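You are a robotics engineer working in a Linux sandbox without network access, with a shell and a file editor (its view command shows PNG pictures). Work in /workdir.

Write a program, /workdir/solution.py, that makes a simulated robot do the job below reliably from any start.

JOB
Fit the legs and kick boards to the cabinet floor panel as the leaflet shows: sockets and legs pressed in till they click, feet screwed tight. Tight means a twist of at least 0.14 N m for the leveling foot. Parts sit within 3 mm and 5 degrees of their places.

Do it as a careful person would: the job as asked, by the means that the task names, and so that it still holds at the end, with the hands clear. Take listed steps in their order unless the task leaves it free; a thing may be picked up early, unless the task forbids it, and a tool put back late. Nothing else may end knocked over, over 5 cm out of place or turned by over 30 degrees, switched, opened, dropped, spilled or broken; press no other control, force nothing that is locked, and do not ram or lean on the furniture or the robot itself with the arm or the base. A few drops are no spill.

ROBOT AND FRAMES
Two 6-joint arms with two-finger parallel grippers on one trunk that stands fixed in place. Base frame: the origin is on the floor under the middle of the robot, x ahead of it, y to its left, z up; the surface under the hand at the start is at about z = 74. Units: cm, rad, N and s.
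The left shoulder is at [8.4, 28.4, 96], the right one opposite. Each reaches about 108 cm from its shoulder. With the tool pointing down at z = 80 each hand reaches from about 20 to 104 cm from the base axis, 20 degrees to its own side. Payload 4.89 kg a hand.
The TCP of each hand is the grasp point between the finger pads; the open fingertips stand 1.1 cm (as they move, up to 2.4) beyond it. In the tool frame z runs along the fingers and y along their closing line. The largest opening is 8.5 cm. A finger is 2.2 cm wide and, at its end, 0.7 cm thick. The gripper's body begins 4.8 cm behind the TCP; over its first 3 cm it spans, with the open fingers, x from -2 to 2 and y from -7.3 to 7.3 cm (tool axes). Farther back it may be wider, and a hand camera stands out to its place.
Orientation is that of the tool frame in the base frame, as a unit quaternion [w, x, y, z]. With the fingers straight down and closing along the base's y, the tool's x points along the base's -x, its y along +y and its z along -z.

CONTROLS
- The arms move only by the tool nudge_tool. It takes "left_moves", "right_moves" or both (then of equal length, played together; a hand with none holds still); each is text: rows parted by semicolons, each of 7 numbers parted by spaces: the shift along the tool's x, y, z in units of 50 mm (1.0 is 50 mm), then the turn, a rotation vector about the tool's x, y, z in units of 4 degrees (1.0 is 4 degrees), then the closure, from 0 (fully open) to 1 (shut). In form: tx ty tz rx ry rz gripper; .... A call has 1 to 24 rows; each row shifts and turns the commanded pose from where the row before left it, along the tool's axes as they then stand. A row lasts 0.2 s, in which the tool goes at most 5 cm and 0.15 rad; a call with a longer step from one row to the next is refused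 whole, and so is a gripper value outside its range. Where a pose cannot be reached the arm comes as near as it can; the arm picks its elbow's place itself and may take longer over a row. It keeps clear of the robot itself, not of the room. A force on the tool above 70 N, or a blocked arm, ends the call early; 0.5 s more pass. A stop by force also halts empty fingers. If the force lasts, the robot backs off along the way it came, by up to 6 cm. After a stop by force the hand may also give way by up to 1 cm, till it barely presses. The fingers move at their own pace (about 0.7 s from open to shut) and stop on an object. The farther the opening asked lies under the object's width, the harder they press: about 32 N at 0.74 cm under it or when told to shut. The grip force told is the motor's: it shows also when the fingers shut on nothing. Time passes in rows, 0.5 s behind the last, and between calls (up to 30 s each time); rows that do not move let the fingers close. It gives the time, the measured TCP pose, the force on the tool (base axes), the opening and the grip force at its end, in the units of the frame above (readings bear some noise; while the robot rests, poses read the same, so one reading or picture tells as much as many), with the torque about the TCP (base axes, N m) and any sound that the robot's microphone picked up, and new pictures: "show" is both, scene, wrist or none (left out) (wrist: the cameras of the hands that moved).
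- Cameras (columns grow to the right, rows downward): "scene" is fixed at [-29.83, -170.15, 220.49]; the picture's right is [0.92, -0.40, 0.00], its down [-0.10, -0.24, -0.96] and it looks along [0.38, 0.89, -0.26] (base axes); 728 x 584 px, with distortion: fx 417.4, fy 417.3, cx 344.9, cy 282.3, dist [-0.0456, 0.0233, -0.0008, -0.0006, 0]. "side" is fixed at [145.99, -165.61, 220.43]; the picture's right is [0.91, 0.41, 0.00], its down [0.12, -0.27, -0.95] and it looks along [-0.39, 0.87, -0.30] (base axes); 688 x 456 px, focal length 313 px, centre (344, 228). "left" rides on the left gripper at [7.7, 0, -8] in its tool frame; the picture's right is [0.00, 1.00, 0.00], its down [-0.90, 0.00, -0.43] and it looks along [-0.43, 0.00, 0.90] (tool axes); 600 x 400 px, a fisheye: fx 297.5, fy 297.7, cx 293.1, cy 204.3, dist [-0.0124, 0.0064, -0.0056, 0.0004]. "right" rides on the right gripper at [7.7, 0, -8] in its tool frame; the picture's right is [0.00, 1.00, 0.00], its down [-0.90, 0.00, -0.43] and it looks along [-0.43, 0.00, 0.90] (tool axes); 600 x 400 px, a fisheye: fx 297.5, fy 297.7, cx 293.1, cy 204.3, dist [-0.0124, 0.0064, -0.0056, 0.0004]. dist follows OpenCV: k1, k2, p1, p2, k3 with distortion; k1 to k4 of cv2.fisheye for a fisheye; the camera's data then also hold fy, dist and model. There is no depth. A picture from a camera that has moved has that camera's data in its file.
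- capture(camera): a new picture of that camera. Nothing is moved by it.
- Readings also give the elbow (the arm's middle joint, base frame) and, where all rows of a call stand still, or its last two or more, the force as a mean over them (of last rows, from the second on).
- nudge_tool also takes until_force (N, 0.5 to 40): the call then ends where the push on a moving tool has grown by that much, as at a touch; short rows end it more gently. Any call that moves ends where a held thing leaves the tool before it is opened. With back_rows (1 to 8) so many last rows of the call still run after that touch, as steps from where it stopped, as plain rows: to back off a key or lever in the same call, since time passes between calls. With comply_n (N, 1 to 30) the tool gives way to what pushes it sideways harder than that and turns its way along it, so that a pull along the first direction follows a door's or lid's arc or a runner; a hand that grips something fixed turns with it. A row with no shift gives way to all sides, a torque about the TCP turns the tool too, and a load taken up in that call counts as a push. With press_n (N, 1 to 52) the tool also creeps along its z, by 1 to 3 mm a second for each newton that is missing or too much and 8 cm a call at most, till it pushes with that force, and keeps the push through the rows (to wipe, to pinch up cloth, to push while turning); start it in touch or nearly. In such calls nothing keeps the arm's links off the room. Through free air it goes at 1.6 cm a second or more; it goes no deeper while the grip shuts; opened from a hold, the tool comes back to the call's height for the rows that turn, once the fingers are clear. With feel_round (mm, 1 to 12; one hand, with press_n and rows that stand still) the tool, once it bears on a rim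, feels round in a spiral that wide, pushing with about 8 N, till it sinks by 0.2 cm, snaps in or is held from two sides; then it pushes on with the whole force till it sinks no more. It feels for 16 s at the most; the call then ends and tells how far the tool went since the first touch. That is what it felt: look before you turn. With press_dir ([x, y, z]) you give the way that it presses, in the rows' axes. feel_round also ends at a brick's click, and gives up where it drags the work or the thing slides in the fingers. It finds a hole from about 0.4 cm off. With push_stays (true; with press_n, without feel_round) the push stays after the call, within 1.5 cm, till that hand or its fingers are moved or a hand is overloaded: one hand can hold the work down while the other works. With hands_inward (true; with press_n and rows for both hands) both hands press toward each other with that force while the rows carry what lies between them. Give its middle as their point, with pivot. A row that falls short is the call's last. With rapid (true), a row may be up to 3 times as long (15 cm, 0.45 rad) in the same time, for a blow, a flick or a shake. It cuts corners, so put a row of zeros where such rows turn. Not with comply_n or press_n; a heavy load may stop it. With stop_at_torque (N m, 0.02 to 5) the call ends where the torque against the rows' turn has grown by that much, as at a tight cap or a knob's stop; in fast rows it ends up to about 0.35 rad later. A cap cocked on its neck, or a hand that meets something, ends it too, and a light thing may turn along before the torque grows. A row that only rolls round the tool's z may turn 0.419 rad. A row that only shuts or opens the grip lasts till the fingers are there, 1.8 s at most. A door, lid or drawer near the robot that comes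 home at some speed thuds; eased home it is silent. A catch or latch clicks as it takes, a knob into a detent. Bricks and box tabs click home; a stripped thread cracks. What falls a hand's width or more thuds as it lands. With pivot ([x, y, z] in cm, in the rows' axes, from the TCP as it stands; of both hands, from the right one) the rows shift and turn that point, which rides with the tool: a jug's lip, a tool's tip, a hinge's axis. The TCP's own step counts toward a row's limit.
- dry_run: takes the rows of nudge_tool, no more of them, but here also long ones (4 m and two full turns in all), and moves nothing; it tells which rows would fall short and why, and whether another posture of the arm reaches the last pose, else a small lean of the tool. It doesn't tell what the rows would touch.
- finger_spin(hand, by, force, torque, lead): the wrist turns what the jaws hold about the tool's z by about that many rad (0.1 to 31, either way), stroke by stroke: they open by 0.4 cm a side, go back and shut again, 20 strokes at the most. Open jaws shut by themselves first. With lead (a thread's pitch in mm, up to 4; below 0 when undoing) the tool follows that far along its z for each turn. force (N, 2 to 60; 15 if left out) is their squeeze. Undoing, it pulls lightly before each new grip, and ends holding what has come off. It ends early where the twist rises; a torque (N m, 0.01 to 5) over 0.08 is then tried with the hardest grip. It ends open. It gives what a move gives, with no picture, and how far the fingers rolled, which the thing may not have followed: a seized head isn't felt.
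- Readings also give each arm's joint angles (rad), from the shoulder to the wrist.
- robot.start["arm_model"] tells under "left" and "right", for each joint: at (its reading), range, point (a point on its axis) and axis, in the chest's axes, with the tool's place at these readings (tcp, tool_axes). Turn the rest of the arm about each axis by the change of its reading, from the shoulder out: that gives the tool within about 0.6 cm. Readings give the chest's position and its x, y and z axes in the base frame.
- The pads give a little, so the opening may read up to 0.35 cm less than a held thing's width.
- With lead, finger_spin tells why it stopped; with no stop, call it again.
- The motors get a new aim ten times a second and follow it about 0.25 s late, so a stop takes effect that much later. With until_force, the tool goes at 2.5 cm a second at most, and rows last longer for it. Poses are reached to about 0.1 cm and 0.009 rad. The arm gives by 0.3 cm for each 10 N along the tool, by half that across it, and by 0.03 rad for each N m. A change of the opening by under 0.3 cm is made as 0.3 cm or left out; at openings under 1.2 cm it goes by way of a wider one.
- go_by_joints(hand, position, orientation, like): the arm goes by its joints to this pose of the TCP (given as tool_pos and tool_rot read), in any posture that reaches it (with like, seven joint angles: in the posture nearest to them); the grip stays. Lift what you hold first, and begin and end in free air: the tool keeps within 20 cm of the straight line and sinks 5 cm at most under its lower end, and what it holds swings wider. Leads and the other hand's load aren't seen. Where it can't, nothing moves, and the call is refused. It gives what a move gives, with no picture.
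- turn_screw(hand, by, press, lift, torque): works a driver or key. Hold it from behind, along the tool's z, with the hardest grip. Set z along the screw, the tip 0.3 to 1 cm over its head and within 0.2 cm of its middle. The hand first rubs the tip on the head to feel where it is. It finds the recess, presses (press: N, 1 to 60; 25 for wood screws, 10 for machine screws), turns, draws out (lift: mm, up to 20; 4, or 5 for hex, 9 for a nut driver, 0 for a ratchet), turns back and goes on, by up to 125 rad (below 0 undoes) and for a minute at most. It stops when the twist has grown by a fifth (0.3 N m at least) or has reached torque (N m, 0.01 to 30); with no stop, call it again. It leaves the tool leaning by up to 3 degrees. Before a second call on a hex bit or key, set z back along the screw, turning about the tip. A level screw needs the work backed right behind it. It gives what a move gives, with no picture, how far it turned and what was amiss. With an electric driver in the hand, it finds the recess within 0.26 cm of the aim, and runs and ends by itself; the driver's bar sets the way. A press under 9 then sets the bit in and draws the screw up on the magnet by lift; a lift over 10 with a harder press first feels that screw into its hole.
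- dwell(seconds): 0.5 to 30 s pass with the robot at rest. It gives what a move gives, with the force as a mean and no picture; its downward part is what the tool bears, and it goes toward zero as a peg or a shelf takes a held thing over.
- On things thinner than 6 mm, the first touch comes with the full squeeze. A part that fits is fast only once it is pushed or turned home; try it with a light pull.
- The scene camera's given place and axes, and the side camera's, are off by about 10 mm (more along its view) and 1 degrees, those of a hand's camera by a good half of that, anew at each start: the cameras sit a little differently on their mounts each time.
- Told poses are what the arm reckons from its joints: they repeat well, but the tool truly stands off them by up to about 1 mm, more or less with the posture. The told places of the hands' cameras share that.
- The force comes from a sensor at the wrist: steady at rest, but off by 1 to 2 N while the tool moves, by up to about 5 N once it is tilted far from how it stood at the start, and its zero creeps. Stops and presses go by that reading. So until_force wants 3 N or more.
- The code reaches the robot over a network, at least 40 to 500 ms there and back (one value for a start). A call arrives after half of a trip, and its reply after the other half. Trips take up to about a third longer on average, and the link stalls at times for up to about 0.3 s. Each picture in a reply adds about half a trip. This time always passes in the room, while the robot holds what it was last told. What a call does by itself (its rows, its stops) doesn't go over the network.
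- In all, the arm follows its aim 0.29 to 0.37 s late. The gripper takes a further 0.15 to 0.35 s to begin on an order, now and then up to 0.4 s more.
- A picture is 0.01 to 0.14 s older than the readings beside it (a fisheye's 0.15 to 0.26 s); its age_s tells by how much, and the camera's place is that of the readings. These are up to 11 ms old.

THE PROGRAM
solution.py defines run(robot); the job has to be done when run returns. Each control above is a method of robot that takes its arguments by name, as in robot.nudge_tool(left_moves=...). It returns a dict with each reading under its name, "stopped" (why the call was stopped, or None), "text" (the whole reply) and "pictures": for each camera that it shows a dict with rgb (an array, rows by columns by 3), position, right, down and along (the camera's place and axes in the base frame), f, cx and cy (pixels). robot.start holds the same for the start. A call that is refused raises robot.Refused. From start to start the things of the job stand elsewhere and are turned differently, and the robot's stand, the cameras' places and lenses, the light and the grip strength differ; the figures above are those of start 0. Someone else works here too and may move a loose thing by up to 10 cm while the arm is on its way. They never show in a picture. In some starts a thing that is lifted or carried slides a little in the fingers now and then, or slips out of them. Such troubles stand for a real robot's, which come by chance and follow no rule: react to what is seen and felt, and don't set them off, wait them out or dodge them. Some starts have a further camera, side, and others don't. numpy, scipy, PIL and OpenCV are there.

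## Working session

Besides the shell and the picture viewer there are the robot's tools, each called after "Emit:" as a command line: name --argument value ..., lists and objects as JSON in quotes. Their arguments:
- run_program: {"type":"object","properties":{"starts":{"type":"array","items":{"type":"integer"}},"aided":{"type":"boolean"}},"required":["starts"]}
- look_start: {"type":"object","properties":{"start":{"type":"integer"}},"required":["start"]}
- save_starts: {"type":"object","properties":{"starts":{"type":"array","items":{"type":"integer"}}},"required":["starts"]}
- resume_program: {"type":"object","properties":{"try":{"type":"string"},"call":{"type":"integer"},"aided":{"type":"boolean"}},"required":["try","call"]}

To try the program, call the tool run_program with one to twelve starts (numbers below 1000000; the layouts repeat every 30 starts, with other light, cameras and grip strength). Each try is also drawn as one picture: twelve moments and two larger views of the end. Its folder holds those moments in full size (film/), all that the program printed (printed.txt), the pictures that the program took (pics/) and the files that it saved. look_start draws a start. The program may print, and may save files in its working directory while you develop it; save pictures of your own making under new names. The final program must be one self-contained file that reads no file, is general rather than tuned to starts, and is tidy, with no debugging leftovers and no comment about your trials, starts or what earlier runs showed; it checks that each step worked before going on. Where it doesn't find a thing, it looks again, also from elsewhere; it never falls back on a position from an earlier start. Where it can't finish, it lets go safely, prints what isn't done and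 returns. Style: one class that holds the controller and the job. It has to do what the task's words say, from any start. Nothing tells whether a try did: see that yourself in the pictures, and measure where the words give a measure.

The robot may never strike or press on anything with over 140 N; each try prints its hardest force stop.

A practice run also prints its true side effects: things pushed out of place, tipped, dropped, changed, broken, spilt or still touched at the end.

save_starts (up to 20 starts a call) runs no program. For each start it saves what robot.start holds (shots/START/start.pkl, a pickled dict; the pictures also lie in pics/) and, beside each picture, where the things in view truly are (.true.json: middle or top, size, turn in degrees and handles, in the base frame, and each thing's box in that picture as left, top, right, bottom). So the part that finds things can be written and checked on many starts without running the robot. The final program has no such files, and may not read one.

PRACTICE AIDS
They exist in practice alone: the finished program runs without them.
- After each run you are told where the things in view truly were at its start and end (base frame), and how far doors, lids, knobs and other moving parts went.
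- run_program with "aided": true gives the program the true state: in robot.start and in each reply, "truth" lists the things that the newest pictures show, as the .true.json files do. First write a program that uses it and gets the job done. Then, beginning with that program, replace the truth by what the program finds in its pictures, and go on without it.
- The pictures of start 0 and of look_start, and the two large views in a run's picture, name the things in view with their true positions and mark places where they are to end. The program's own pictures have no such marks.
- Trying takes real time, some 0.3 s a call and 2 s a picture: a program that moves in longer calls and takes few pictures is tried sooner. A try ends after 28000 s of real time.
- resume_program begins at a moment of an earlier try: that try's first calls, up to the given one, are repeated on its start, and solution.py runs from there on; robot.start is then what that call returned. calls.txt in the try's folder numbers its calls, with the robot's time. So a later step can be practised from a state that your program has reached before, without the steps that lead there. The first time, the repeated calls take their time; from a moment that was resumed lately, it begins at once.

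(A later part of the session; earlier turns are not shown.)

Emit:
run_program --starts '[197,198,199,220,221,222,223,224,225,226,227,228]' --aided true

```text
start 197: the program ran to its end; ended at 1639 s after 551 calls; force stops 0; side effects: none; picture: runs/032_start197/film.png
truly, at the start (base frame, cm): cabinet floor panel middle [77.4, -8.9, 74.9], turned -90.0 degrees; front kick board middle [75.9, -39.5, 79.3], turned 0.0 degrees; side kick board middle [86.0, -51.6, 78.1], turned -1.0 degrees; corner connector middle [89.9, -28.5, 79.3], turned 92.0 degrees; leg socket middle [66.6, 14.4, 77.1], turned -93.0 degrees; cabinet leg middle [61.4, -28.7, 76.8], turned -140.0 degrees; leveling foot middle [77.0, 22.4, 76.5], turned -93.0 degrees; leg socket middle [76.5, 13.9, 77.1], turned -93.0 degrees; cabinet leg middle [70.2, -30.4, 79.4], turned -90.0 degrees; leveling foot middle [87.0, 21.9, 76.5], turned -93.0 degrees; leg socket middle [86.5, 13.4, 77.1], turned -93.0 degrees; cabinet leg middle [58.3, -21.6, 75.6], turned 118.0 degrees; leveling foot middle [67.4, 31.4, 76.5], turned -93.0 degrees; leg socket middle [60.7, 22.1, 76.1], turned -102.0 degrees; cabinet leg middle [82.6, -27.9, 76.8], turned 28.0 degrees; leveling foot middle [77.4, 30.9, 76.5], turned -93.0 degrees
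truly, at the end (base frame, cm): cabinet floor panel middle [77.8, -8.8, 74.9], turned -91.0 degrees; front kick board middle [68.2, -7.3, 79.9], turned -91.0 degrees; side kick board middle [79.1, -19.5, 79.9], turned -1.0 degrees; corner connector middle [66.1, -21.3, 79.9], turned -91.0 degrees; leg socket middle [86.2, -18.4, 76.5], turned -118.0 degrees; cabinet leg middle [69.4, 0.8, 80.5], turned -125.0 degrees; leveling foot middle [86.2, -18.4, 84.8], turned -115.0 degrees; leg socket middle [86.4, 0.6, 76.5], turned -108.0 degrees; cabinet leg middle [86.4, 0.6, 80.5], turned -64.0 degrees; leveling foot middle [69.4, 0.8, 84.8], turned -101.0 degrees; leg socket middle [69.4, 0.8, 76.5], turned -101.0 degrees; cabinet leg middle [86.2, -18.4, 80.5], turned 101.0 degrees; leveling foot middle [86.4, 0.6, 84.8], turned -121.0 degrees; leg socket middle [69.2, -18.2, 76.5], turned -149.0 degrees; cabinet leg middle [69.2, -18.2, 80.5], turned 64.0 degrees; leveling foot middle [69.2, -18.2, 84.8], turned -123.0 degrees

start 198: the program ran to its end; ended at 1798 s after 703 calls; force stops 0; side effects: none; picture: runs/032_start198/film.png
truly, at the start (base frame, cm): cabinet floor panel middle [83.7, -8.8, 74.9], turned -90.0 degrees; front kick board middle [80.8, -39.6, 79.3], turned -3.0 degrees; side kick board middle [80.6, -48.4, 79.3], turned -3.0 degrees; corner connector middle [100.8, -31.5, 78.2], turned -68.0 degrees; leg socket middle [71.9, 15.4, 77.1], turned -96.0 degrees; cabinet leg middle [68.9, -32.5, 76.8], turned 7.0 degrees; leveling foot middle [82.7, 22.9, 76.5], turned -96.0 degrees; leg socket middle [81.9, 14.5, 77.1], turned -96.0 degrees; cabinet leg middle [75.6, -30.2, 79.4], turned -93.0 degrees;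 leveling foot middle [92.6, 21.9, 76.5], turned -96.0 degrees; leg socket middle [91.8, 13.5, 77.1], turned -96.0 degrees; cabinet leg middle [83.5, -31.4, 76.8], turned -156.0 degrees; leveling foot middle [66.6, 27.7, 75.7], turned 30.0 degrees; leg socket middle [64.9, 19.0, 76.0], turned 89.0 degrees; cabinet leg middle [91.4, -27.7, 76.8], turned 64.0 degrees; leveling foot middle [83.5, 31.4, 76.5], turned -96.0 degrees
truly, at the end (base frame, cm): cabinet floor panel middle [82.4, -7.3, 74.9], turned -89.0 degrees; front kick board middle [72.7, -6.2, 79.9], turned -88.0 degrees; side kick board middle [84.1, -17.9, 79.9], turned 1.0 degrees; corner connector middle [71.2, -20.2, 79.9], turned -88.0 degrees; leg socket middle [91.2, -16.5, 76.5], turned -117.0 degrees; cabinet leg middle [91.2, -16.5, 80.5], turned -90.0 degrees; leveling foot middle [90.7, 2.4, 84.8], turned -105.0 degrees; leg socket middle [74.2, -17.0, 76.5], turned -120.0 degrees; cabinet leg middle [90.7, 2.4, 80.5], turned -74.0 degrees; leveling foot middle [74.2, -17.0, 84.8], turned -118.0 degrees; leg socket middle [73.7, 2.0, 76.5], turned -100.0 degrees; cabinet leg middle [73.7, 2.0, 80.5], turned -107.0 degrees; leveling foot middle [91.2, -16.5, 84.8], turned -72.0 degrees; leg socket middle [90.7, 2.4, 76.5], turned -9.0 degrees; cabinet leg middle [74.2, -17.0, 80.5], turned -83.0 degrees; leveling foot middle [73.7, 2.0, 84.8], turned -111.0 degrees

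start 199: the program ran to its end; ended at 1621 s after 648 calls; force stops 0; side effects: none; picture: runs/032_start199/film.png
truly, at the start (base frame, cm): cabinet floor panel middle [78.7, -8.8, 74.9], turned -90.0 degrees; front kick board middle [76.7, -40.2, 79.3], turned 2.0 degrees; side kick board middle [77.4, -49.0, 79.3], turned 2.0 degrees; corner connector middle [97.2, -32.7, 75.5], turned 91.0 degrees; leg socket middle [67.7, 13.0, 77.1], turned -87.0 degrees; cabinet leg middle [64.5, -29.5, 76.8], turned -135.0 degrees; leveling foot middle [77.2, 22.1, 76.5], turned -87.0 degrees; leg socket middle [77.7, 13.6, 77.1], turned -87.0 degrees; cabinet leg middle [72.1, -32.1, 76.8], turned -38.0 degrees; leveling foot middle [87.2, 22.7, 76.5], turned -87.0 degrees; leg socket middle [87.7, 14.2, 77.1], turned -87.0 degrees; cabinet leg middle [76.9, -31.1, 79.4], turned -88.0 degrees; leveling foot middle [66.7, 30.0, 76.5], turned -87.0 degrees; leg socket middle [60.9, 22.5, 76.0], turned -10.0 degrees; cabinet leg middle [83.1, -30.9, 79.4], turned -88.0 degrees; leveling foot middle [76.7, 30.6, 76.5], turned -87.0 degrees
truly, at the end (base frame, cm): cabinet floor panel middle [79.5, -8.4, 74.9], turned -92.0 degrees; front kick board middle [69.8, -6.7, 79.9], turned -92.0 degrees; side kick board middle [80.5, -19.0, 79.9], turned -2.0 degrees; corner connector middle [67.4, -20.7, 79.9], turned 178.0 degrees; leg socket middle [88.2, 0.9, 76.5], turned -92.0 degrees; cabinet leg middle [71.2, 1.4, 80.5], turned -170.0 degrees; leveling foot middle [71.2, 1.4, 84.8], turned -111.0 degrees; leg socket middle [87.7, -18.1, 76.5], turned -113.0 degrees; cabinet leg middle [70.7, -17.6, 80.5], turned 163.0 degrees; leveling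 foot middle [70.7, -17.6, 84.8], turned -111.0 degrees; leg socket middle [71.2, 1.4, 76.5], turned -94.0 degrees; cabinet leg middle [88.2, 0.9, 80.5], turned -74.0 degrees; leveling foot middle [87.7, -18.1, 84.8], turned -117.0 degrees; leg socket middle [70.7, -17.6, 76.5], turned -59.0 degrees; cabinet leg middle [87.7, -18.1, 80.5], turned -84.0 degrees; leveling foot middle [88.2, 0.9, 84.8], turned -107.0 degrees
Trouble: the front board is not in the fingers.
Trouble: the connector lies badly in the fingers.
Trouble: the connector is not in the fingers.

start 220: the program ran to its end; ended at 1599 s after 617 calls; force stops 0; side effects: none; picture: runs/032_start220/film.png
truly, at the start (base frame, cm): cabinet floor panel middle [80.7, -8.3, 74.9], turned -92.0 degrees; front kick board middle [76.6, -42.0, 79.3], turned -4.0 degrees; side kick board middle [76.3, -50.8, 79.3], turned -4.0 degrees; corner connector middle [99.6, -41.1, 75.3], turned -87.0 degrees; leg socket middle [64.0, 13.7, 77.1], turned -91.0 degrees; cabinet leg middle [65.4, -32.1, 79.4], turned -94.0 degrees; leveling foot middle [74.1, 22.1, 76.5], turned -91.0 degrees; leg socket middle [74.0, 13.6, 77.1], turned -91.0 degrees; cabinet leg middle [70.9, -33.8, 76.8], turned -90.0 degrees; leveling foot middle [84.1, 22.0, 76.5], turned -91.0 degrees; leg socket middle [84.0, 13.5, 77.1], turned -91.0 degrees; cabinet leg middle [76.2, -31.2, 76.8], turned 78.0 degrees; leveling foot middle [64.2, 30.7, 76.5], turned -91.0 degrees; leg socket middle [64.1, 22.2, 77.1], turned -91.0 degrees; cabinet leg middle [87.6, -33.3, 76.8], turned -126.0 degrees; leveling foot middle [74.2, 30.6, 76.5], turned -91.0 degrees
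truly, at the end (base frame, cm): cabinet floor panel middle [81.3, -8.3, 74.9], turned -93.0 degrees; front kick board middle [71.7, -6.3, 79.9], turned -93.0 degrees; side kick board middle [82.0, -18.9, 79.9], turned -3.0 degrees; corner connector middle [68.9, -20.2, 79.9], turned 177.0 degrees; leg socket middle [72.2, -17.2, 76.5], turned -111.0 degrees; cabinet leg middle [90.3, 0.7, 80.5], turned -85.0 degrees; leveling foot middle [90.3, 0.7, 84.8], turned -101.0 degrees; leg socket middle [89.2, -18.2, 76.5], turned -107.0 degrees; cabinet leg middle [73.4, 1.7, 80.5], turned -106.0 degrees; leveling foot middle [72.2, -17.2, 84.8], turned -119.0 degrees; leg socket middle [73.4, 1.7, 76.5], turned -95.0 degrees; cabinet leg middle [72.2, -17.2, 80.5], turned 135.0 degrees; leveling foot middle [89.2, -18.2, 84.8], turned -128.0 degrees; leg socket middle [90.3, 0.7, 76.5], turned -141.0 degrees; cabinet leg middle [89.2, -18.2, 80.5], turned -88.0 degrees; leveling foot middle [73.4, 1.7, 84.8], turned -108.0 degrees
Trouble: the side board is not in the fingers.

start 221: the program ran to its end; ended at 1454 s after 574 calls; force stops 0; side effects: none; picture: runs/032_start221/film.png
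truly, at the start (base frame, cm): cabinet floor panel middle [78.3, -7.0, 74.9], turned -173.0 degrees; front kick board middle [78.3, -41.3, 79.3], turned 5.0 degrees; side kick board middle [79.4, -50.1, 79.3], turned 5.0 degrees; corner connector middle [92.3, -33.2, 79.3], turned 34.0 degrees; leg socket middle [65.5, 14.4, 77.1], turned -88.0 degrees; cabinet leg middle [64.3, -32.9, 76.8], turned -59.0 degrees; leveling foot middle [75.2, 23.2, 76.5], turned -88.0 degrees; leg socket middle [75.5, 14.7, 77.1], turned -88.0 degrees; cabinet leg middle [75.0, -34.0, 76.8], turned 40.0 degrees; leveling foot middle [85.2, 23.5, 76.5], turned -88.0 degrees; leg socket middle [85.5, 15.0, 77.1], turned -88.0 degrees; cabinet leg middle [75.5, -28.0, 76.5], turned 135.0 degrees; leveling foot middle [65.0, 31.4, 76.5], turned -88.0 degrees; leg socket middle [65.2, 22.9, 77.1], turned -88.0 degrees; cabinet leg middle [80.8, -33.8, 76.8], turned 170.0 degrees; leveling foot middle [75.0, 31.7, 76.5], turned -88.0 degrees
truly, at the end (base frame, cm): cabinet floor panel middle [78.3, -6.7, 74.9], turned -173.0 degrees; front kick board middle [78.5, 2.9, 79.9], turned -173.0 degrees; side kick board middle [68.0, -9.4, 79.9], turned -83.0 degrees; corner connector middle [64.4, 3.2, 79.9], turned -173.0 degrees; leg socket middle [88.8, -14.0, 76.5], turned -112.0 degrees; cabinet leg middle [86.7, 2.9, 80.5], turned -111.0 degrees; leveling foot middle [70.0, -16.4, 84.8], turned -111.0 degrees; leg socket middle [70.0, -16.4, 76.5], turned -108.0 degrees; cabinet leg middle [67.9, 0.5, 80.5], turned -44.0 degrees; leveling foot middle [67.9, 0.5, 84.8], turned -105.0 degrees; leg socket middle [67.9, 0.5, 76.5], turned -99.0 degrees; cabinet leg middle [88.8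, -14.0, 80.5], turned 176.0 degrees; leveling foot middle [88.8, -14.0, 84.8], turned -121.0 degrees; leg socket middle [86.7, 2.9, 76.5], turned -110.0 degrees; cabinet leg middle [70.0, -16.4, 80.5], turned 169.0 degrees; leveling foot middle [86.7, 2.9, 84.8], turned -108.0 degrees

start 222: the program ran to its end; ended at 1912 s after 665 calls; force stops 0; side effects: none; picture: runs/032_start222/film.png
truly, at the start (base frame, cm): cabinet floor panel middle [78.7, -8.8, 74.9], turned -90.0 degrees; front kick board middle [77.0, -39.4, 79.3], turned 0.0 degrees; side kick board middle [77.3, -48.2, 79.3], turned 0.0 degrees; corner connector middle [96.6, -31.0, 76.3], turned -106.0 degrees; leg socket middle [65.7, 12.7, 77.1], turned -85.0 degrees; cabinet leg middle [62.4, -27.5, 76.8], turned 141.0 degrees; leveling foot middle [74.9, 22.1, 76.5], turned -85.0 degrees; leg socket middle [75.6, 13.6, 77.1], turned -85.0 degrees; cabinet leg middle [69.5, -26.8, 76.8], turned 106.0 degrees; leveling foot middle [84.8, 23.0, 76.5], turned -85.0 degrees; leg socket middle [85.6, 14.5, 77.1], turned -85.0 degrees; cabinet leg middle [77.6, -30.3, 79.4], turned -90.0 degrees; leveling foot middle [64.1, 29.7, 76.5], turned -85.0 degrees; leg socket middle [64.9, 21.2, 77.1], turned -85.0 degrees; cabinet leg middle [85.5, -27.8, 76.8], turned -108.0 degrees; leveling foot middle [74.1, 30.6, 76.5], turned -85.0 degrees
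truly, at the end (base frame, cm): cabinet floor panel middle [79.0, -8.9, 74.9], turned -93.0 degrees; front kick board middle [69.4, -7.0, 79.9], turned -93.0 degrees; side kick board middle [79.8, -19.6, 79.9], turned -3.0 degrees; corner connector middle [66.6, -20.9, 79.9], turned 176.0 degrees; leg socket middle [88.0, 0.1, 76.5], turned -106.0 degrees; cabinet leg middle [87.0, -18.9, 80.5], turned 168.0 degrees; leveling foot middle [88.0, 0.1, 84.8], turned -98.0 degrees; leg socket middle [87.0, -18.9, 76.5], turned -106.0 degrees; cabinet leg middle [70.0, -17.9, 80.5], turned 29.0 degrees; leveling foot middle [70.0, -17.9, 84.8], turned -120.0 degrees; leg socket middle [71.1, 1.0, 76.5], turned -94.0 degrees; cabinet leg middle [88.0, 0.1, 80.5], turned -73.0 degrees; leveling foot middle [87.0, -18.9, 84.8], turned -115.0 degrees; leg socket middle [70.0, -17.9, 76.5], turned -122.0 degrees; cabinet leg middle [71.1, 1.0, 80.5], turned -174.0 degrees; leveling foot middle [71.1, 1.0, 84.8], turned -104.0 degrees

start 223: the program ran to its end; ended at 1635 s after 637 calls; force stops 0; side effects: none; picture: runs/032_start223/film.png
truly, at the start (base frame, cm): cabinet floor panel middle [83.6, -9.2, 74.9], turned -91.0 degrees; front kick board middle [78.4, -40.8, 79.3], turned 3.0 degrees; side kick board middle [82.3, -60.3, 77.2], turned -1.0 degrees; corner connector middle [91.8, -33.0, 79.3], turned 100.0 degrees; leg socket middle [59.1, 16.2, 75.9], turned 92.0 degrees; cabinet leg middle [66.1, -32.4, 79.4], turned -87.0 degrees; leveling foot middle [77.2, 21.7, 76.5], turned -90.0 degrees; leg socket middle [77.2, 13.2, 77.1], turned -90.0 degrees; cabinet leg middle [72.3, -32.0, 79.4], turned -87.0 degrees; leveling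 foot middle [87.2, 21.7, 76.5], turned -90.0 degrees; leg socket middle [87.2, 13.2, 77.1], turned -90.0 degrees; cabinet leg middle [78.5, -31.7, 79.4], turned -87.0 degrees; leveling foot middle [67.2, 30.2, 76.5], turned -90.0 degrees; leg socket middle [67.2, 21.7, 77.1], turned -90.0 degrees; cabinet leg middle [83.4, -31.9, 76.8], turned -26.0 degrees; leveling foot middle [77.2, 30.2, 76.5], turned -90.0 degrees
truly, at the end (base frame, cm): cabinet floor panel middle [83.0, -9.6, 74.9], turned -91.0 degrees; front kick board middle [73.4, -7.9, 79.9], turned -91.0 degrees; side kick board middle [84.2, -20.3, 79.9], turned -1.0 degrees; corner connector middle [71.1, -22.0, 79.9], turned 179.0 degrees; leg socket middle [91.7, -0.3, 76.5], turned -20.0 degrees; cabinet leg middle [91.7, -0.3, 80.5], turned -61.0 degrees; leveling foot middle [91.7, -0.3, 84.8], turned -95.0 degrees; cabinet leg middle [74.7, 0.1, 80.5], turned -62.0 degrees; leveling foot middle [74.3, -18.9, 84.8], turned -118.0 degrees; leg socket middle [74.7, 0.1, 76.5], turned -106.0 degrees; cabinet leg middle [91.3, -19.3, 80.5], turned -84.0 degrees; leveling foot middle [91.3, -19.3, 84.8], turned -131.0 degrees; leg socket middle [91.3, -19.3, 76.5], turned -109.0 degrees; cabinet leg middle [74.3, -18.9, 80.5], turned -127.0 degrees; leveling foot middle [74.7, 0.1, 84.8], turned -114.0 degrees; tea towel middle [83.3, 63.8, 88.3], its own corners [[74.2, 73.5, 88.4], [74.9, 53.8, 88.4], [91.8, 54.3, 88.3], [91.0, 73.9, 88.3]], 100% lying open
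Trouble: the socket is not in the fingers.

start 224: the program ran to its end; ended at 1446 s after 545 calls; force stops 0; side effects: none; picture: runs/032_start224/film.png
truly, at the start (base frame, cm): cabinet floor panel middle [81.1, -8.2, 74.9], turned -90.0 degrees; front kick board middle [77.7, -39.8, 79.3], turned 0.0 degrees; side kick board middle [73.8, -51.6, 78.1], turned 0.0 degrees; corner connector middle [93.3, -28.7, 79.3], turned -139.0 degrees; leg socket middle [61.1, 14.2, 76.1], turned 100.0 degrees; cabinet leg middle [65.9, -30.7, 79.4], turned -90.0 degrees; leveling foot middle [77.2, 21.7, 76.5], turned -90.0 degrees; leg socket middle [77.2, 13.2, 77.1], turned -90.0 degrees; cabinet leg middle [72.1, -30.7, 79.4], turned -90.0 degrees; leveling foot middle [87.2, 21.7, 76.5], turned -90.0 degrees; leg socket middle [87.2, 13.2, 77.1], turned -90.0 degrees; cabinet leg middle [76.9, -28.7, 76.8], turned 63.0 degrees; leveling foot middle [67.2, 30.2, 76.5], turned -90.0 degrees; leg socket middle [67.2, 21.7, 77.1], turned -90.0 degrees; cabinet leg middle [83.5, -31.8, 76.8], turned -130.0 degrees; leveling foot middle [77.2, 30.2, 76.5], turned -90.0 degrees
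truly, at the end (base frame, cm): cabinet floor panel middle [81.4, -8.1, 74.9], turned -93.0 degrees; front kick board middle [71.9, -6.3, 79.9], turned -93.0 degrees; side kick board middle [82.2, -18.9, 79.9], turned -3.0 degrees; corner connector middle [69.1, -20.2, 79.9], turned -93.0 degrees; leg socket middle [72.4, -17.1, 76.5], turned 67.0 degrees; cabinet leg middle [90.5, 0.9, 80.5], turned -77.0 degrees; leveling foot middle [90.5, 0.9, 84.8], turned -109.0 degrees; leg socket middle [90.5, 0.9, 76.5], turned -107.0 degrees; cabinet leg middle [89.4, -18.1, 80.5], turned -83.0 degrees; leveling foot middle [72.4, -17.1, 84.8], turned -122.0 degrees; leg socket middle [73.5, 1.9, 76.5], turned -110.0 degrees; cabinet leg middle [72.4, -17.1, 80.5], turned 135.0 degrees; leveling foot middle [89.4, -18.1, 84.8], turned -120.0 degrees; leg socket middle [89.4, -18.1, 76.5], turned -116.0 degrees; cabinet leg middle [73.5, 1.9, 80.5], turned -75.0 degrees; leveling foot middle [73.5, 1.9, 84.8], turned -129.0 degrees

start 225: the program ran to its end; ended at 1460 s after 609 calls; force stops 0; side effects: none; picture: runs/032_start225/film.png
truly, at the start (base frame, cm): cabinet floor panel middle [88.7, -13.8, 74.9], turned -90.0 degrees; front kick board middle [85.8, -46.3, 79.3], turned -6.0 degrees; side kick board middle [85.2, -55.1, 79.3], turned -6.0 degrees; corner connector middle [99.4, -36.4, 79.3], turned 165.0 degrees; leg socket middle [75.0, 7.3, 77.1], turned -89.0 degrees; cabinet leg middle [76.2, -37.7, 76.8], turned 74.0 degrees; leveling foot middle [84.9, 16.0, 76.5], turned -89.0 degrees; leg socket middle [85.0, 7.5, 77.1], turned -89.0 degrees; cabinet leg middle [81.2, -36.7, 79.4], turned -96.0 degrees; leveling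 foot middle [94.9, 16.2, 76.5], turned -89.0 degrees; leg socket middle [95.0, 7.7, 77.1], turned -89.0 degrees; cabinet leg middle [86.4, -35.6, 76.8], turned 108.0 degrees; leveling foot middle [74.7, 24.3, 76.5], turned -89.0 degrees; leg socket middle [74.9, 15.8, 77.1], turned -89.0 degrees; cabinet leg middle [93.5, -38.0, 79.4], turned -96.0 degrees; leveling foot middle [84.7, 24.5, 76.5], turned -89.0 degrees
truly, at the end (base frame, cm): cabinet floor panel middle [89.2, -13.5, 74.9], turned -89.0 degrees; front kick board middle [79.6, -12.3, 79.9], turned -89.0 degrees; side kick board middle [90.7, -24.1, 79.9], turned 1.0 degrees; corner connector middle [77.8, -26.4, 79.9], turned -88.0 degrees; leg socket middle [97.8, -22.9, 76.5], turned -116.0 degrees; cabinet leg middle [80.8, -23.1, 80.5], turned 109.0 degrees; leveling foot middle [97.6, -3.9, 84.8], turned -100.0 degrees; leg socket middle [80.8, -23.1, 76.5], turned -107.0 degrees; cabinet leg middle [97.6, -3.9, 80.5], turned -76.0 degrees; leveling foot middle [80.6, -4.1, 84.8], turned -102.0 degrees; leg socket middle [80.6, -4.1, 76.5], turned -98.0 degrees; cabinet leg middle [80.6, -4.1, 80.5], turned 178.0 degrees; leveling foot middle [97.8, -22.9, 84.8], turned -112.0 degrees; leg socket middle [97.6, -3.9, 76.5], turned -104.0 degrees; cabinet leg middle [97.8, -22.9, 80.5], turned -95.0 degrees; leveling foot middle [80.8, -23.1, 84.8], turned -123.0 degrees
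Trouble: the foot is not in the fingers.

start 226: the program ran to its end; ended at 1641 s after 657 calls; force stops 0; side effects: none; picture: runs/032_start226/film.png
truly, at the start (base frame, cm): cabinet floor panel middle [78.7, -8.8, 74.9], turned -90.0 degrees; front kick board middle [76.0, -39.9, 79.3], turned 4.0 degrees; side kick board middle [77.0, -48.6, 79.3], turned 4.0 degrees; corner connector middle [88.5, -29.5, 79.3], turned -86.0 degrees; leg socket middle [64.7, 13.9, 77.1], turned -92.0 degrees; cabinet leg middle [61.3, -31.1, 76.8], turned 174.0 degrees; leveling foot middle [75.0, 22.0, 76.5], turned -92.0 degrees; leg socket middle [74.7, 13.6, 77.1], turned -92.0 degrees; cabinet leg middle [69.7, -31.3, 79.4], turned -86.0 degrees; leveling foot middle [85.0, 21.7, 76.5], turned -92.0 degrees; leg socket middle [84.7, 13.2, 77.1], turned -92.0 degrees; cabinet leg middle [75.0, -28.4, 76.8], turned 164.0 degrees; leveling foot middle [65.4, 30.9, 76.5], turned -92.0 degrees; leg socket middle [65.0, 22.4, 77.1], turned -92.0 degrees; cabinet leg middle [82.0, -30.3, 79.4], turned -86.0 degrees; leveling foot middle [75.3, 30.5, 76.5], turned -92.0 degrees
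truly, at the end (base frame, cm): cabinet floor panel middle [78.3, -9.1, 74.9], turned -89.0 degrees; front kick board middle [68.5, -7.9, 79.9], turned -89.0 degrees; side kick board middle [79.8, -19.7, 79.9], turned 0.0 degrees; corner connector middle [66.8, -21.8, 79.9], turned -89.0 degrees; leg socket middle [86.6, 0.5, 76.5], turned -98.0 degrees; cabinet leg middle [69.9, -18.7, 80.5], turned -86.0 degrees; leveling foot middle [86.6, 0.5, 84.8], turned -107.0 degrees; leg socket middle [86.9, -18.5, 76.5], turned -115.0 degrees; cabinet leg middle [86.6, 0.5, 80.5], turned -69.0 degrees; leveling foot middle [69.6, 0.3, 84.8], turned -116.0 degrees; leg socket middle [69.6, 0.3, 76.5], turned -94.0 degrees; cabinet leg middle [69.6, 0.3, 80.5], turned -168.0 degrees; leveling foot middle [86.9, -18.5, 84.8], turned -122.0 degrees; leg socket middle [69.9, -18.7, 76.5], turned -115.0 degrees; cabinet leg middle [86.9, -18.5, 80.5], turned -73.0 degrees; leveling foot middle [69.9, -18.7, 84.8], turned -126.0 degrees

start 227: the program ran to its end; ended at 1506 s after 554 calls; force stops 0; side effects: none; picture: runs/032_start227/film.png
truly, at the start (base frame, cm): cabinet floor panel middle [77.4, -8.9, 74.9], turned -90.0 degrees; front kick board middle [75.9, -39.5, 79.3], turned 0.0 degrees; side kick board middle [86.0, -51.6, 78.1], turned -1.0 degrees; corner connector middle [89.9, -28.5, 79.3], turned 92.0 degrees; leg socket middle [66.6, 14.4, 77.1], turned -93.0 degrees; cabinet leg middle [61.4, -28.7, 76.8], turned -140.0 degrees; leveling foot middle [77.0, 22.4, 76.5], turned -93.0 degrees; leg socket middle [76.5, 13.9, 77.1], turned -93.0 degrees; cabinet leg middle [70.2, -30.4, 79.4], turned -90.0 degrees; leveling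 foot middle [87.0, 21.9, 76.5], turned -93.0 degrees; leg socket middle [86.5, 13.4, 77.1], turned -93.0 degrees; cabinet leg middle [58.3, -21.6, 75.6], turned 118.0 degrees; leveling foot middle [67.4, 31.4, 76.5], turned -93.0 degrees; leg socket middle [60.7, 22.1, 76.1], turned -102.0 degrees; cabinet leg middle [82.6, -27.9, 76.8], turned 28.0 degrees; leveling foot middle [77.4, 30.9, 76.5], turned -93.0 degrees
truly, at the end (base frame, cm): cabinet floor panel middle [77.3, -8.6, 74.9], turned -89.0 degrees; front kick board middle [67.6, -7.4, 79.9], turned -89.0 degrees; side kick board middle [78.8, -19.2, 79.9], turned 1.0 degrees; corner connector middle [65.9, -21.5, 79.9], turned -88.0 degrees; leg socket middle [85.9, -18.0, 76.5], turned -123.0 degrees; cabinet leg middle [68.6, 0.8, 80.5], turned -123.0 degrees; leveling foot middle [68.6, 0.8, 84.8], turned -113.0 degrees; leg socket middle [85.6, 1.0, 76.5], turned -103.0 degrees; cabinet leg middle [85.6, 1.0, 80.5], turned -64.0 degrees; leveling foot middle [68.9, -18.2, 84.8], turned -126.0 degrees; leg socket middle [68.6, 0.8, 76.5], turned -106.0 degrees; cabinet leg middle [85.9, -18.0, 80.5], turned 103.0 degrees; leveling foot middle [85.9, -18.0, 84.8], turned -122.0 degrees; leg socket middle [68.9, -18.2, 76.5], turned -146.0 degrees; cabinet leg middle [68.9, -18.2, 80.5], turned 65.0 degrees; leveling foot middle [85.6, 1.0, 84.8], turned -118.0 degrees
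Trouble: the connector is not in the fingers.

start 228: the program ran to its end; ended at 1718 s after 720 calls; force stops 0; side effects: none; picture: runs/032_start228/film.png
truly, at the start (base frame, cm): cabinet floor panel middle [83.7, -8.8, 74.9], turned -90.0 degrees; front kick board middle [80.8, -39.6, 79.3], turned -3.0 degrees; side kick board middle [80.6, -48.4, 79.3], turned -3.0 degrees; corner connector middle [100.8, -31.5, 78.2], turned -68.0 degrees; leg socket middle [71.9, 15.4, 77.1], turned -96.0 degrees; cabinet leg middle [68.9, -32.5, 76.8], turned 7.0 degrees; leveling foot middle [82.7, 22.9, 76.5], turned -96.0 degrees; leg socket middle [81.9, 14.5, 77.1], turned -96.0 degrees; cabinet leg middle [75.6, -30.2, 79.4], turned -93.0 degrees; leveling foot middle [92.6, 21.9, 76.5], turned -96.0 degrees; leg socket middle [91.8, 13.5, 77.1], turned -96.0 degrees; cabinet leg middle [83.5, -31.4, 76.8], turned -156.0 degrees; leveling foot middle [66.6, 27.7, 75.7], turned 30.0 degrees; leg socket middle [64.9, 19.0, 76.0], turned 89.0 degrees; cabinet leg middle [91.4, -27.7, 76.8], turned 64.0 degrees; leveling foot middle [83.5, 31.4, 76.5], turned -96.0 degrees
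truly, at the end (base frame, cm): cabinet floor panel middle [84.0, -8.4, 74.9], turned -92.0 degrees; front kick board middle [74.4, -6.8, 79.9], turned -92.0 degrees; side kick board middle [85.0, -19.2, 79.9], turned -2.0 degrees; corner connector middle [71.9, -20.7, 79.9], turned -91.0 degrees; leg socket middle [92.1, -18.2, 76.5], turned -124.0 degrees; cabinet leg middle [92.1, -18.2, 80.5], turned -95.0 degrees; leveling foot middle [92.8, 0.8, 84.8], turned -121.0 degrees; leg socket middle [75.2, -17.6, 76.5], turned -121.0 degrees; cabinet leg middle [92.8, 0.8, 80.5], turned -73.0 degrees; leveling foot middle [75.8, 1.4, 84.8], turned -111.0 degrees; leg socket middle [75.8, 1.4, 76.5], turned -106.0 degrees; cabinet leg middle [75.8, 1.4, 80.5], turned -111.0 degrees; leveling foot middle [92.1, -18.2, 84.8], turned -81.0 degrees; leg socket middle [92.8, 0.8, 76.5], turned -165.0 degrees; cabinet leg middle [75.2, -17.6, 80.5], turned -35.0 degrees; leveling foot middle [75.2, -17.6, 84.8], turned -129.0 degrees
Trouble: the hand was stopped on its way.
```

```bash
cd /workdir/dev; cp -r job keep/v032; python3 judge.py '../runs/032_*'; grep -B8 -A3 'TROUBLE' ../runs/032_start228/log.txt | cut -c1-250; echo; grep -B6 -A1 'TROUBLE the conn' ../runs/032_start199/log.txt | cut -c1-250
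```

```text
32_start197 35 front [ 0.06 -0.01 -0.15] side [ 0.05 -0.03 -0.24] connector [ 0.07  0.03 -0.32]
32_start198 57 front [ 0.02 -0.01  0.28] side [ 0.04  0.04 -0.3 ] connector [0.12 0.06 0.28]
32_start199 38 front [-0.    0.02 -0.33] side [-0.05  0.07 -0.33] connector [-0.05  0.06 -0.25]
32_start220 49 front [ 0.    0.03 -0.08] side [-0.01  0.09  0.25] connector [ 0.05  0.07 -0.08]
32_start221 32 front [ 0.08 -0.   -0.  ] side [ 0.03  0.08 -0.  ] connector [ 0.11  0.1  -0.  ]
32_start222 57 front [0.02 0.07 0.19] side [0.02 0.05 0.11] connector [ 0.02  0.09 -0.81]
32_start223 49 front [-0.02  0.09 -0.02] side [ 0.05  0.01 -0.02] connector [ 0.05  0.01 -0.02]
32_start224 53 front [ 0.01 -0.05  0.27] side [ 0.   -0.03  0.27] connector [ 0.07 -0.07  0.6 ]
32_start225 47 front [ 0.08 -0.   -0.18] side [ 0.01  0.04 -0.01] connector [ 0.12 -0.04  1.32]
32_start226 26 front [-0.02  0.03  0.16] side [ 0.01  0.03 -0.34] connector [0.06 0.11 0.16]
32_start227 24 front [0.03 0.02 0.16] side [0.06 0.07 0.16] connector [ 0.12 -0.04  1.08]
32_start228 60 front [ 0.04 -0.05  0.18] side [-0.01 -0.07  0.01] connector [ 0.07 -0.05  0.51]
[  72  209.3    93]   sink 1.20 12 stop r p [91.89  0.42 79.84] F [-0.9  1.5  2.3] T [-0.22 -0.09 -0.03] gap 3.95 in row 17 (right hand): force; 's line, as far along as the to
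[  73  212.2    93]   sink 0.64 12 stop r p [91.87  0.42 79.84] F [-0.3  1.2  1.5] T [-0.2  -0.06 -0.02] gap 3.95 in row 11 (right hand): force; 's line, as far along as the to
[  74  213.7    93] enter False 0.98 lined [-0.46 -0.39  0.25] [ 4.39 -3.22 -0.05]
[  77  216.8    93]   held d [ 0.   -0.01  0.11] [-0.15 -0.53  0.3 ] score [0.48 0.49 0.49 0.51 0.49] | truth d [ 0.03  0.04 -0.02] yaw -14.0 tilt 0
[  77  216.8    93]   panel d [-0.01 -0.01 -0.06] [-0.    0.   -0.03] score 0.72 | truth d [ 0.05 -0.04 -0.03] yaw -90.0 tilt 0
[  84  230.5    93]   sink 2.26 12 stop r p [90.72 -1.38 79.77] F [-1.   0.7  1.5] T [-0.11 -0.1  -0.02] gap 3.95 in row 11 (right hand): force; 's line, as far along as the to
[  85  233.2    93]   sink 0.55 12 stop r p [90.7  -1.38 79.77] F [-0.7  0.8  0.7] T [-0.11 -0.08 -0.01] gap 3.95 in row 10 (right hand): force; 's line, as far along as the to
[  86  234.5    94] enter False 0.98 lined [-1.67 -2.34  1.31] [ 0.74 -0.86 -0.12]
[  89  238.8    94] TROUBLE the hand was stopped on its way
[  96  251.7    96]   panel d [ 0.03 -0.03  0.05] [-0.06 -0.09 -0.04] score 0.73 | truth d [ 0.08 -0.07  0.02] yaw -90.0 tilt 0
[  99  258.8    96]   held d [-0.05  0.12 -0.06] [-1.2   0.39  0.37] score [0.57 0.53 0.54] | truth d [ 0.08 -0.05 -0.04] yaw -167.0 tilt 31
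[ 101  263.9    96]   row STOP err [0.22 0.61] r p [83.76 -6.2  79.3 ] F [ 1.   1.5 -0.7] T [-0.12  0.16  0.06] gap 3.95 in row 14 (right hand): force; 's line, as far along as the to

[ 265  640.1   128] ===== connector [-12.3 -13.3]
[ 265  640.1   128] plan right connector [ 97.23 -31.99  74.93] tilt 90.0 az 0.5 cost 6.5 final True open 5.1 lean 30->60 cam [  5.     0.6  -13.92] tcp [ 1.92  0.6  -3.25] goal [ 66.46 -22.14  83.94] (0.1s)
[ 271  653.9   134] inspect True connector [ 97.24 -32.04  74.97] tilt 90.0 az 0.9 0.59 bore 0.00 moved [0.06 0.46] | truth d [0.05 0.06 0.07] yaw 91.0 tilt 90
[ 271  653.9   135] plan right connector [ 97.24 -32.04  74.97] tilt 90.0 az 0.9 cost 6.5 final True open 5.1 lean 30->60 cam [  5.     0.6  -13.92] tcp [ 1.92  0.6  -3.25] goal [ 66.46 -22.14  83.94] (0.1s)
[ 276  668.6   135] take [ 97.48 -32.02  74.94] tilt 90.2 az 1.1 moved [0.23 0.6 ] score [0.56] gap 3.03 34.7 F [-0.2  0.   1. ] | truth d [0.29 0.07 0.03] yaw 91.0 tilt 90
[ 280  679.2   136]   held d [ 4.5  -0.12  1.96] [ 0.46 77.04 -0.95] score [0.26 0.22 0.28 0.33 0.3  0.3  0.22 0.28 0.42 0.6  0.21 0.23 0.2  0.26 0.09 0.25 0.24 0.33] | truth d [ 0.02 -0.08 -0.19] yaw -179.0 tilt 105
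[ 280  679.2   136] TROUBLE the connector lies badly in the fingers
[ 288  694.6   141]   panel d [ 0.03  0.   -0.04] [-0.    0.01  0.01] score 0.66 | truth d [-0.09  0.15  0.02] yaw -90.0 tilt 0
--
[ 311  747.0   184] missing {}
[ 311  747.0   184] plan right connector [ 83.72 -12.48  79.96] tilt 2.8 az 178.6 cost 0.3 final True open 5.1 lean 3->0 cam [ 0.6  7.7 11.9] tcp [0.6 0.  3.9] goal [ 66.49 -22.14  83.9 ] (0.0s)
[ 315  787.2   189] inspect True connector [ 83.74 -12.74  79.9 ] tilt 0.0 az 177.4 0.6 bore 0.00 moved [0.26 3.  ] | truth d [ 0.01 -0.01  0.  ] yaw -1.0 tilt 180
[ 315  787.2   189] plan right connector [ 83.74 -12.74  79.9 ] tilt 0.0 az 177.4 cost 0.3 final True open 5.1 lean 0->0 cam [ 0.6  7.7 11.9] tcp [0.6 0.  3.9] goal [ 66.49 -22.14  83.9 ] (0.0s)
[ 320  801.2   189] take [ 83.69 -12.71  79.91] tilt 0.3 az 179.6 moved [0.06 2.23] score [0.53] gap 3.03 34.5 F [ 0.1 -0.7  0.8] | truth d [-0.01 -0.01  0.01] yaw -1.0 tilt 180
[ 321  803.4   189]   LOST r p [ 83.13 -12.65  87.8 ] F [ 0.2 -0.1 -0.2] T [ 0.03  0.05 -0.04] gap 0.0 in row 9 (right hand): the held thing left the tool; the comma
[ 321  803.4   189] TROUBLE the connector is not in the fingers
[ 323  807.7   189] ===== connector [-12.3 -13.3]
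```

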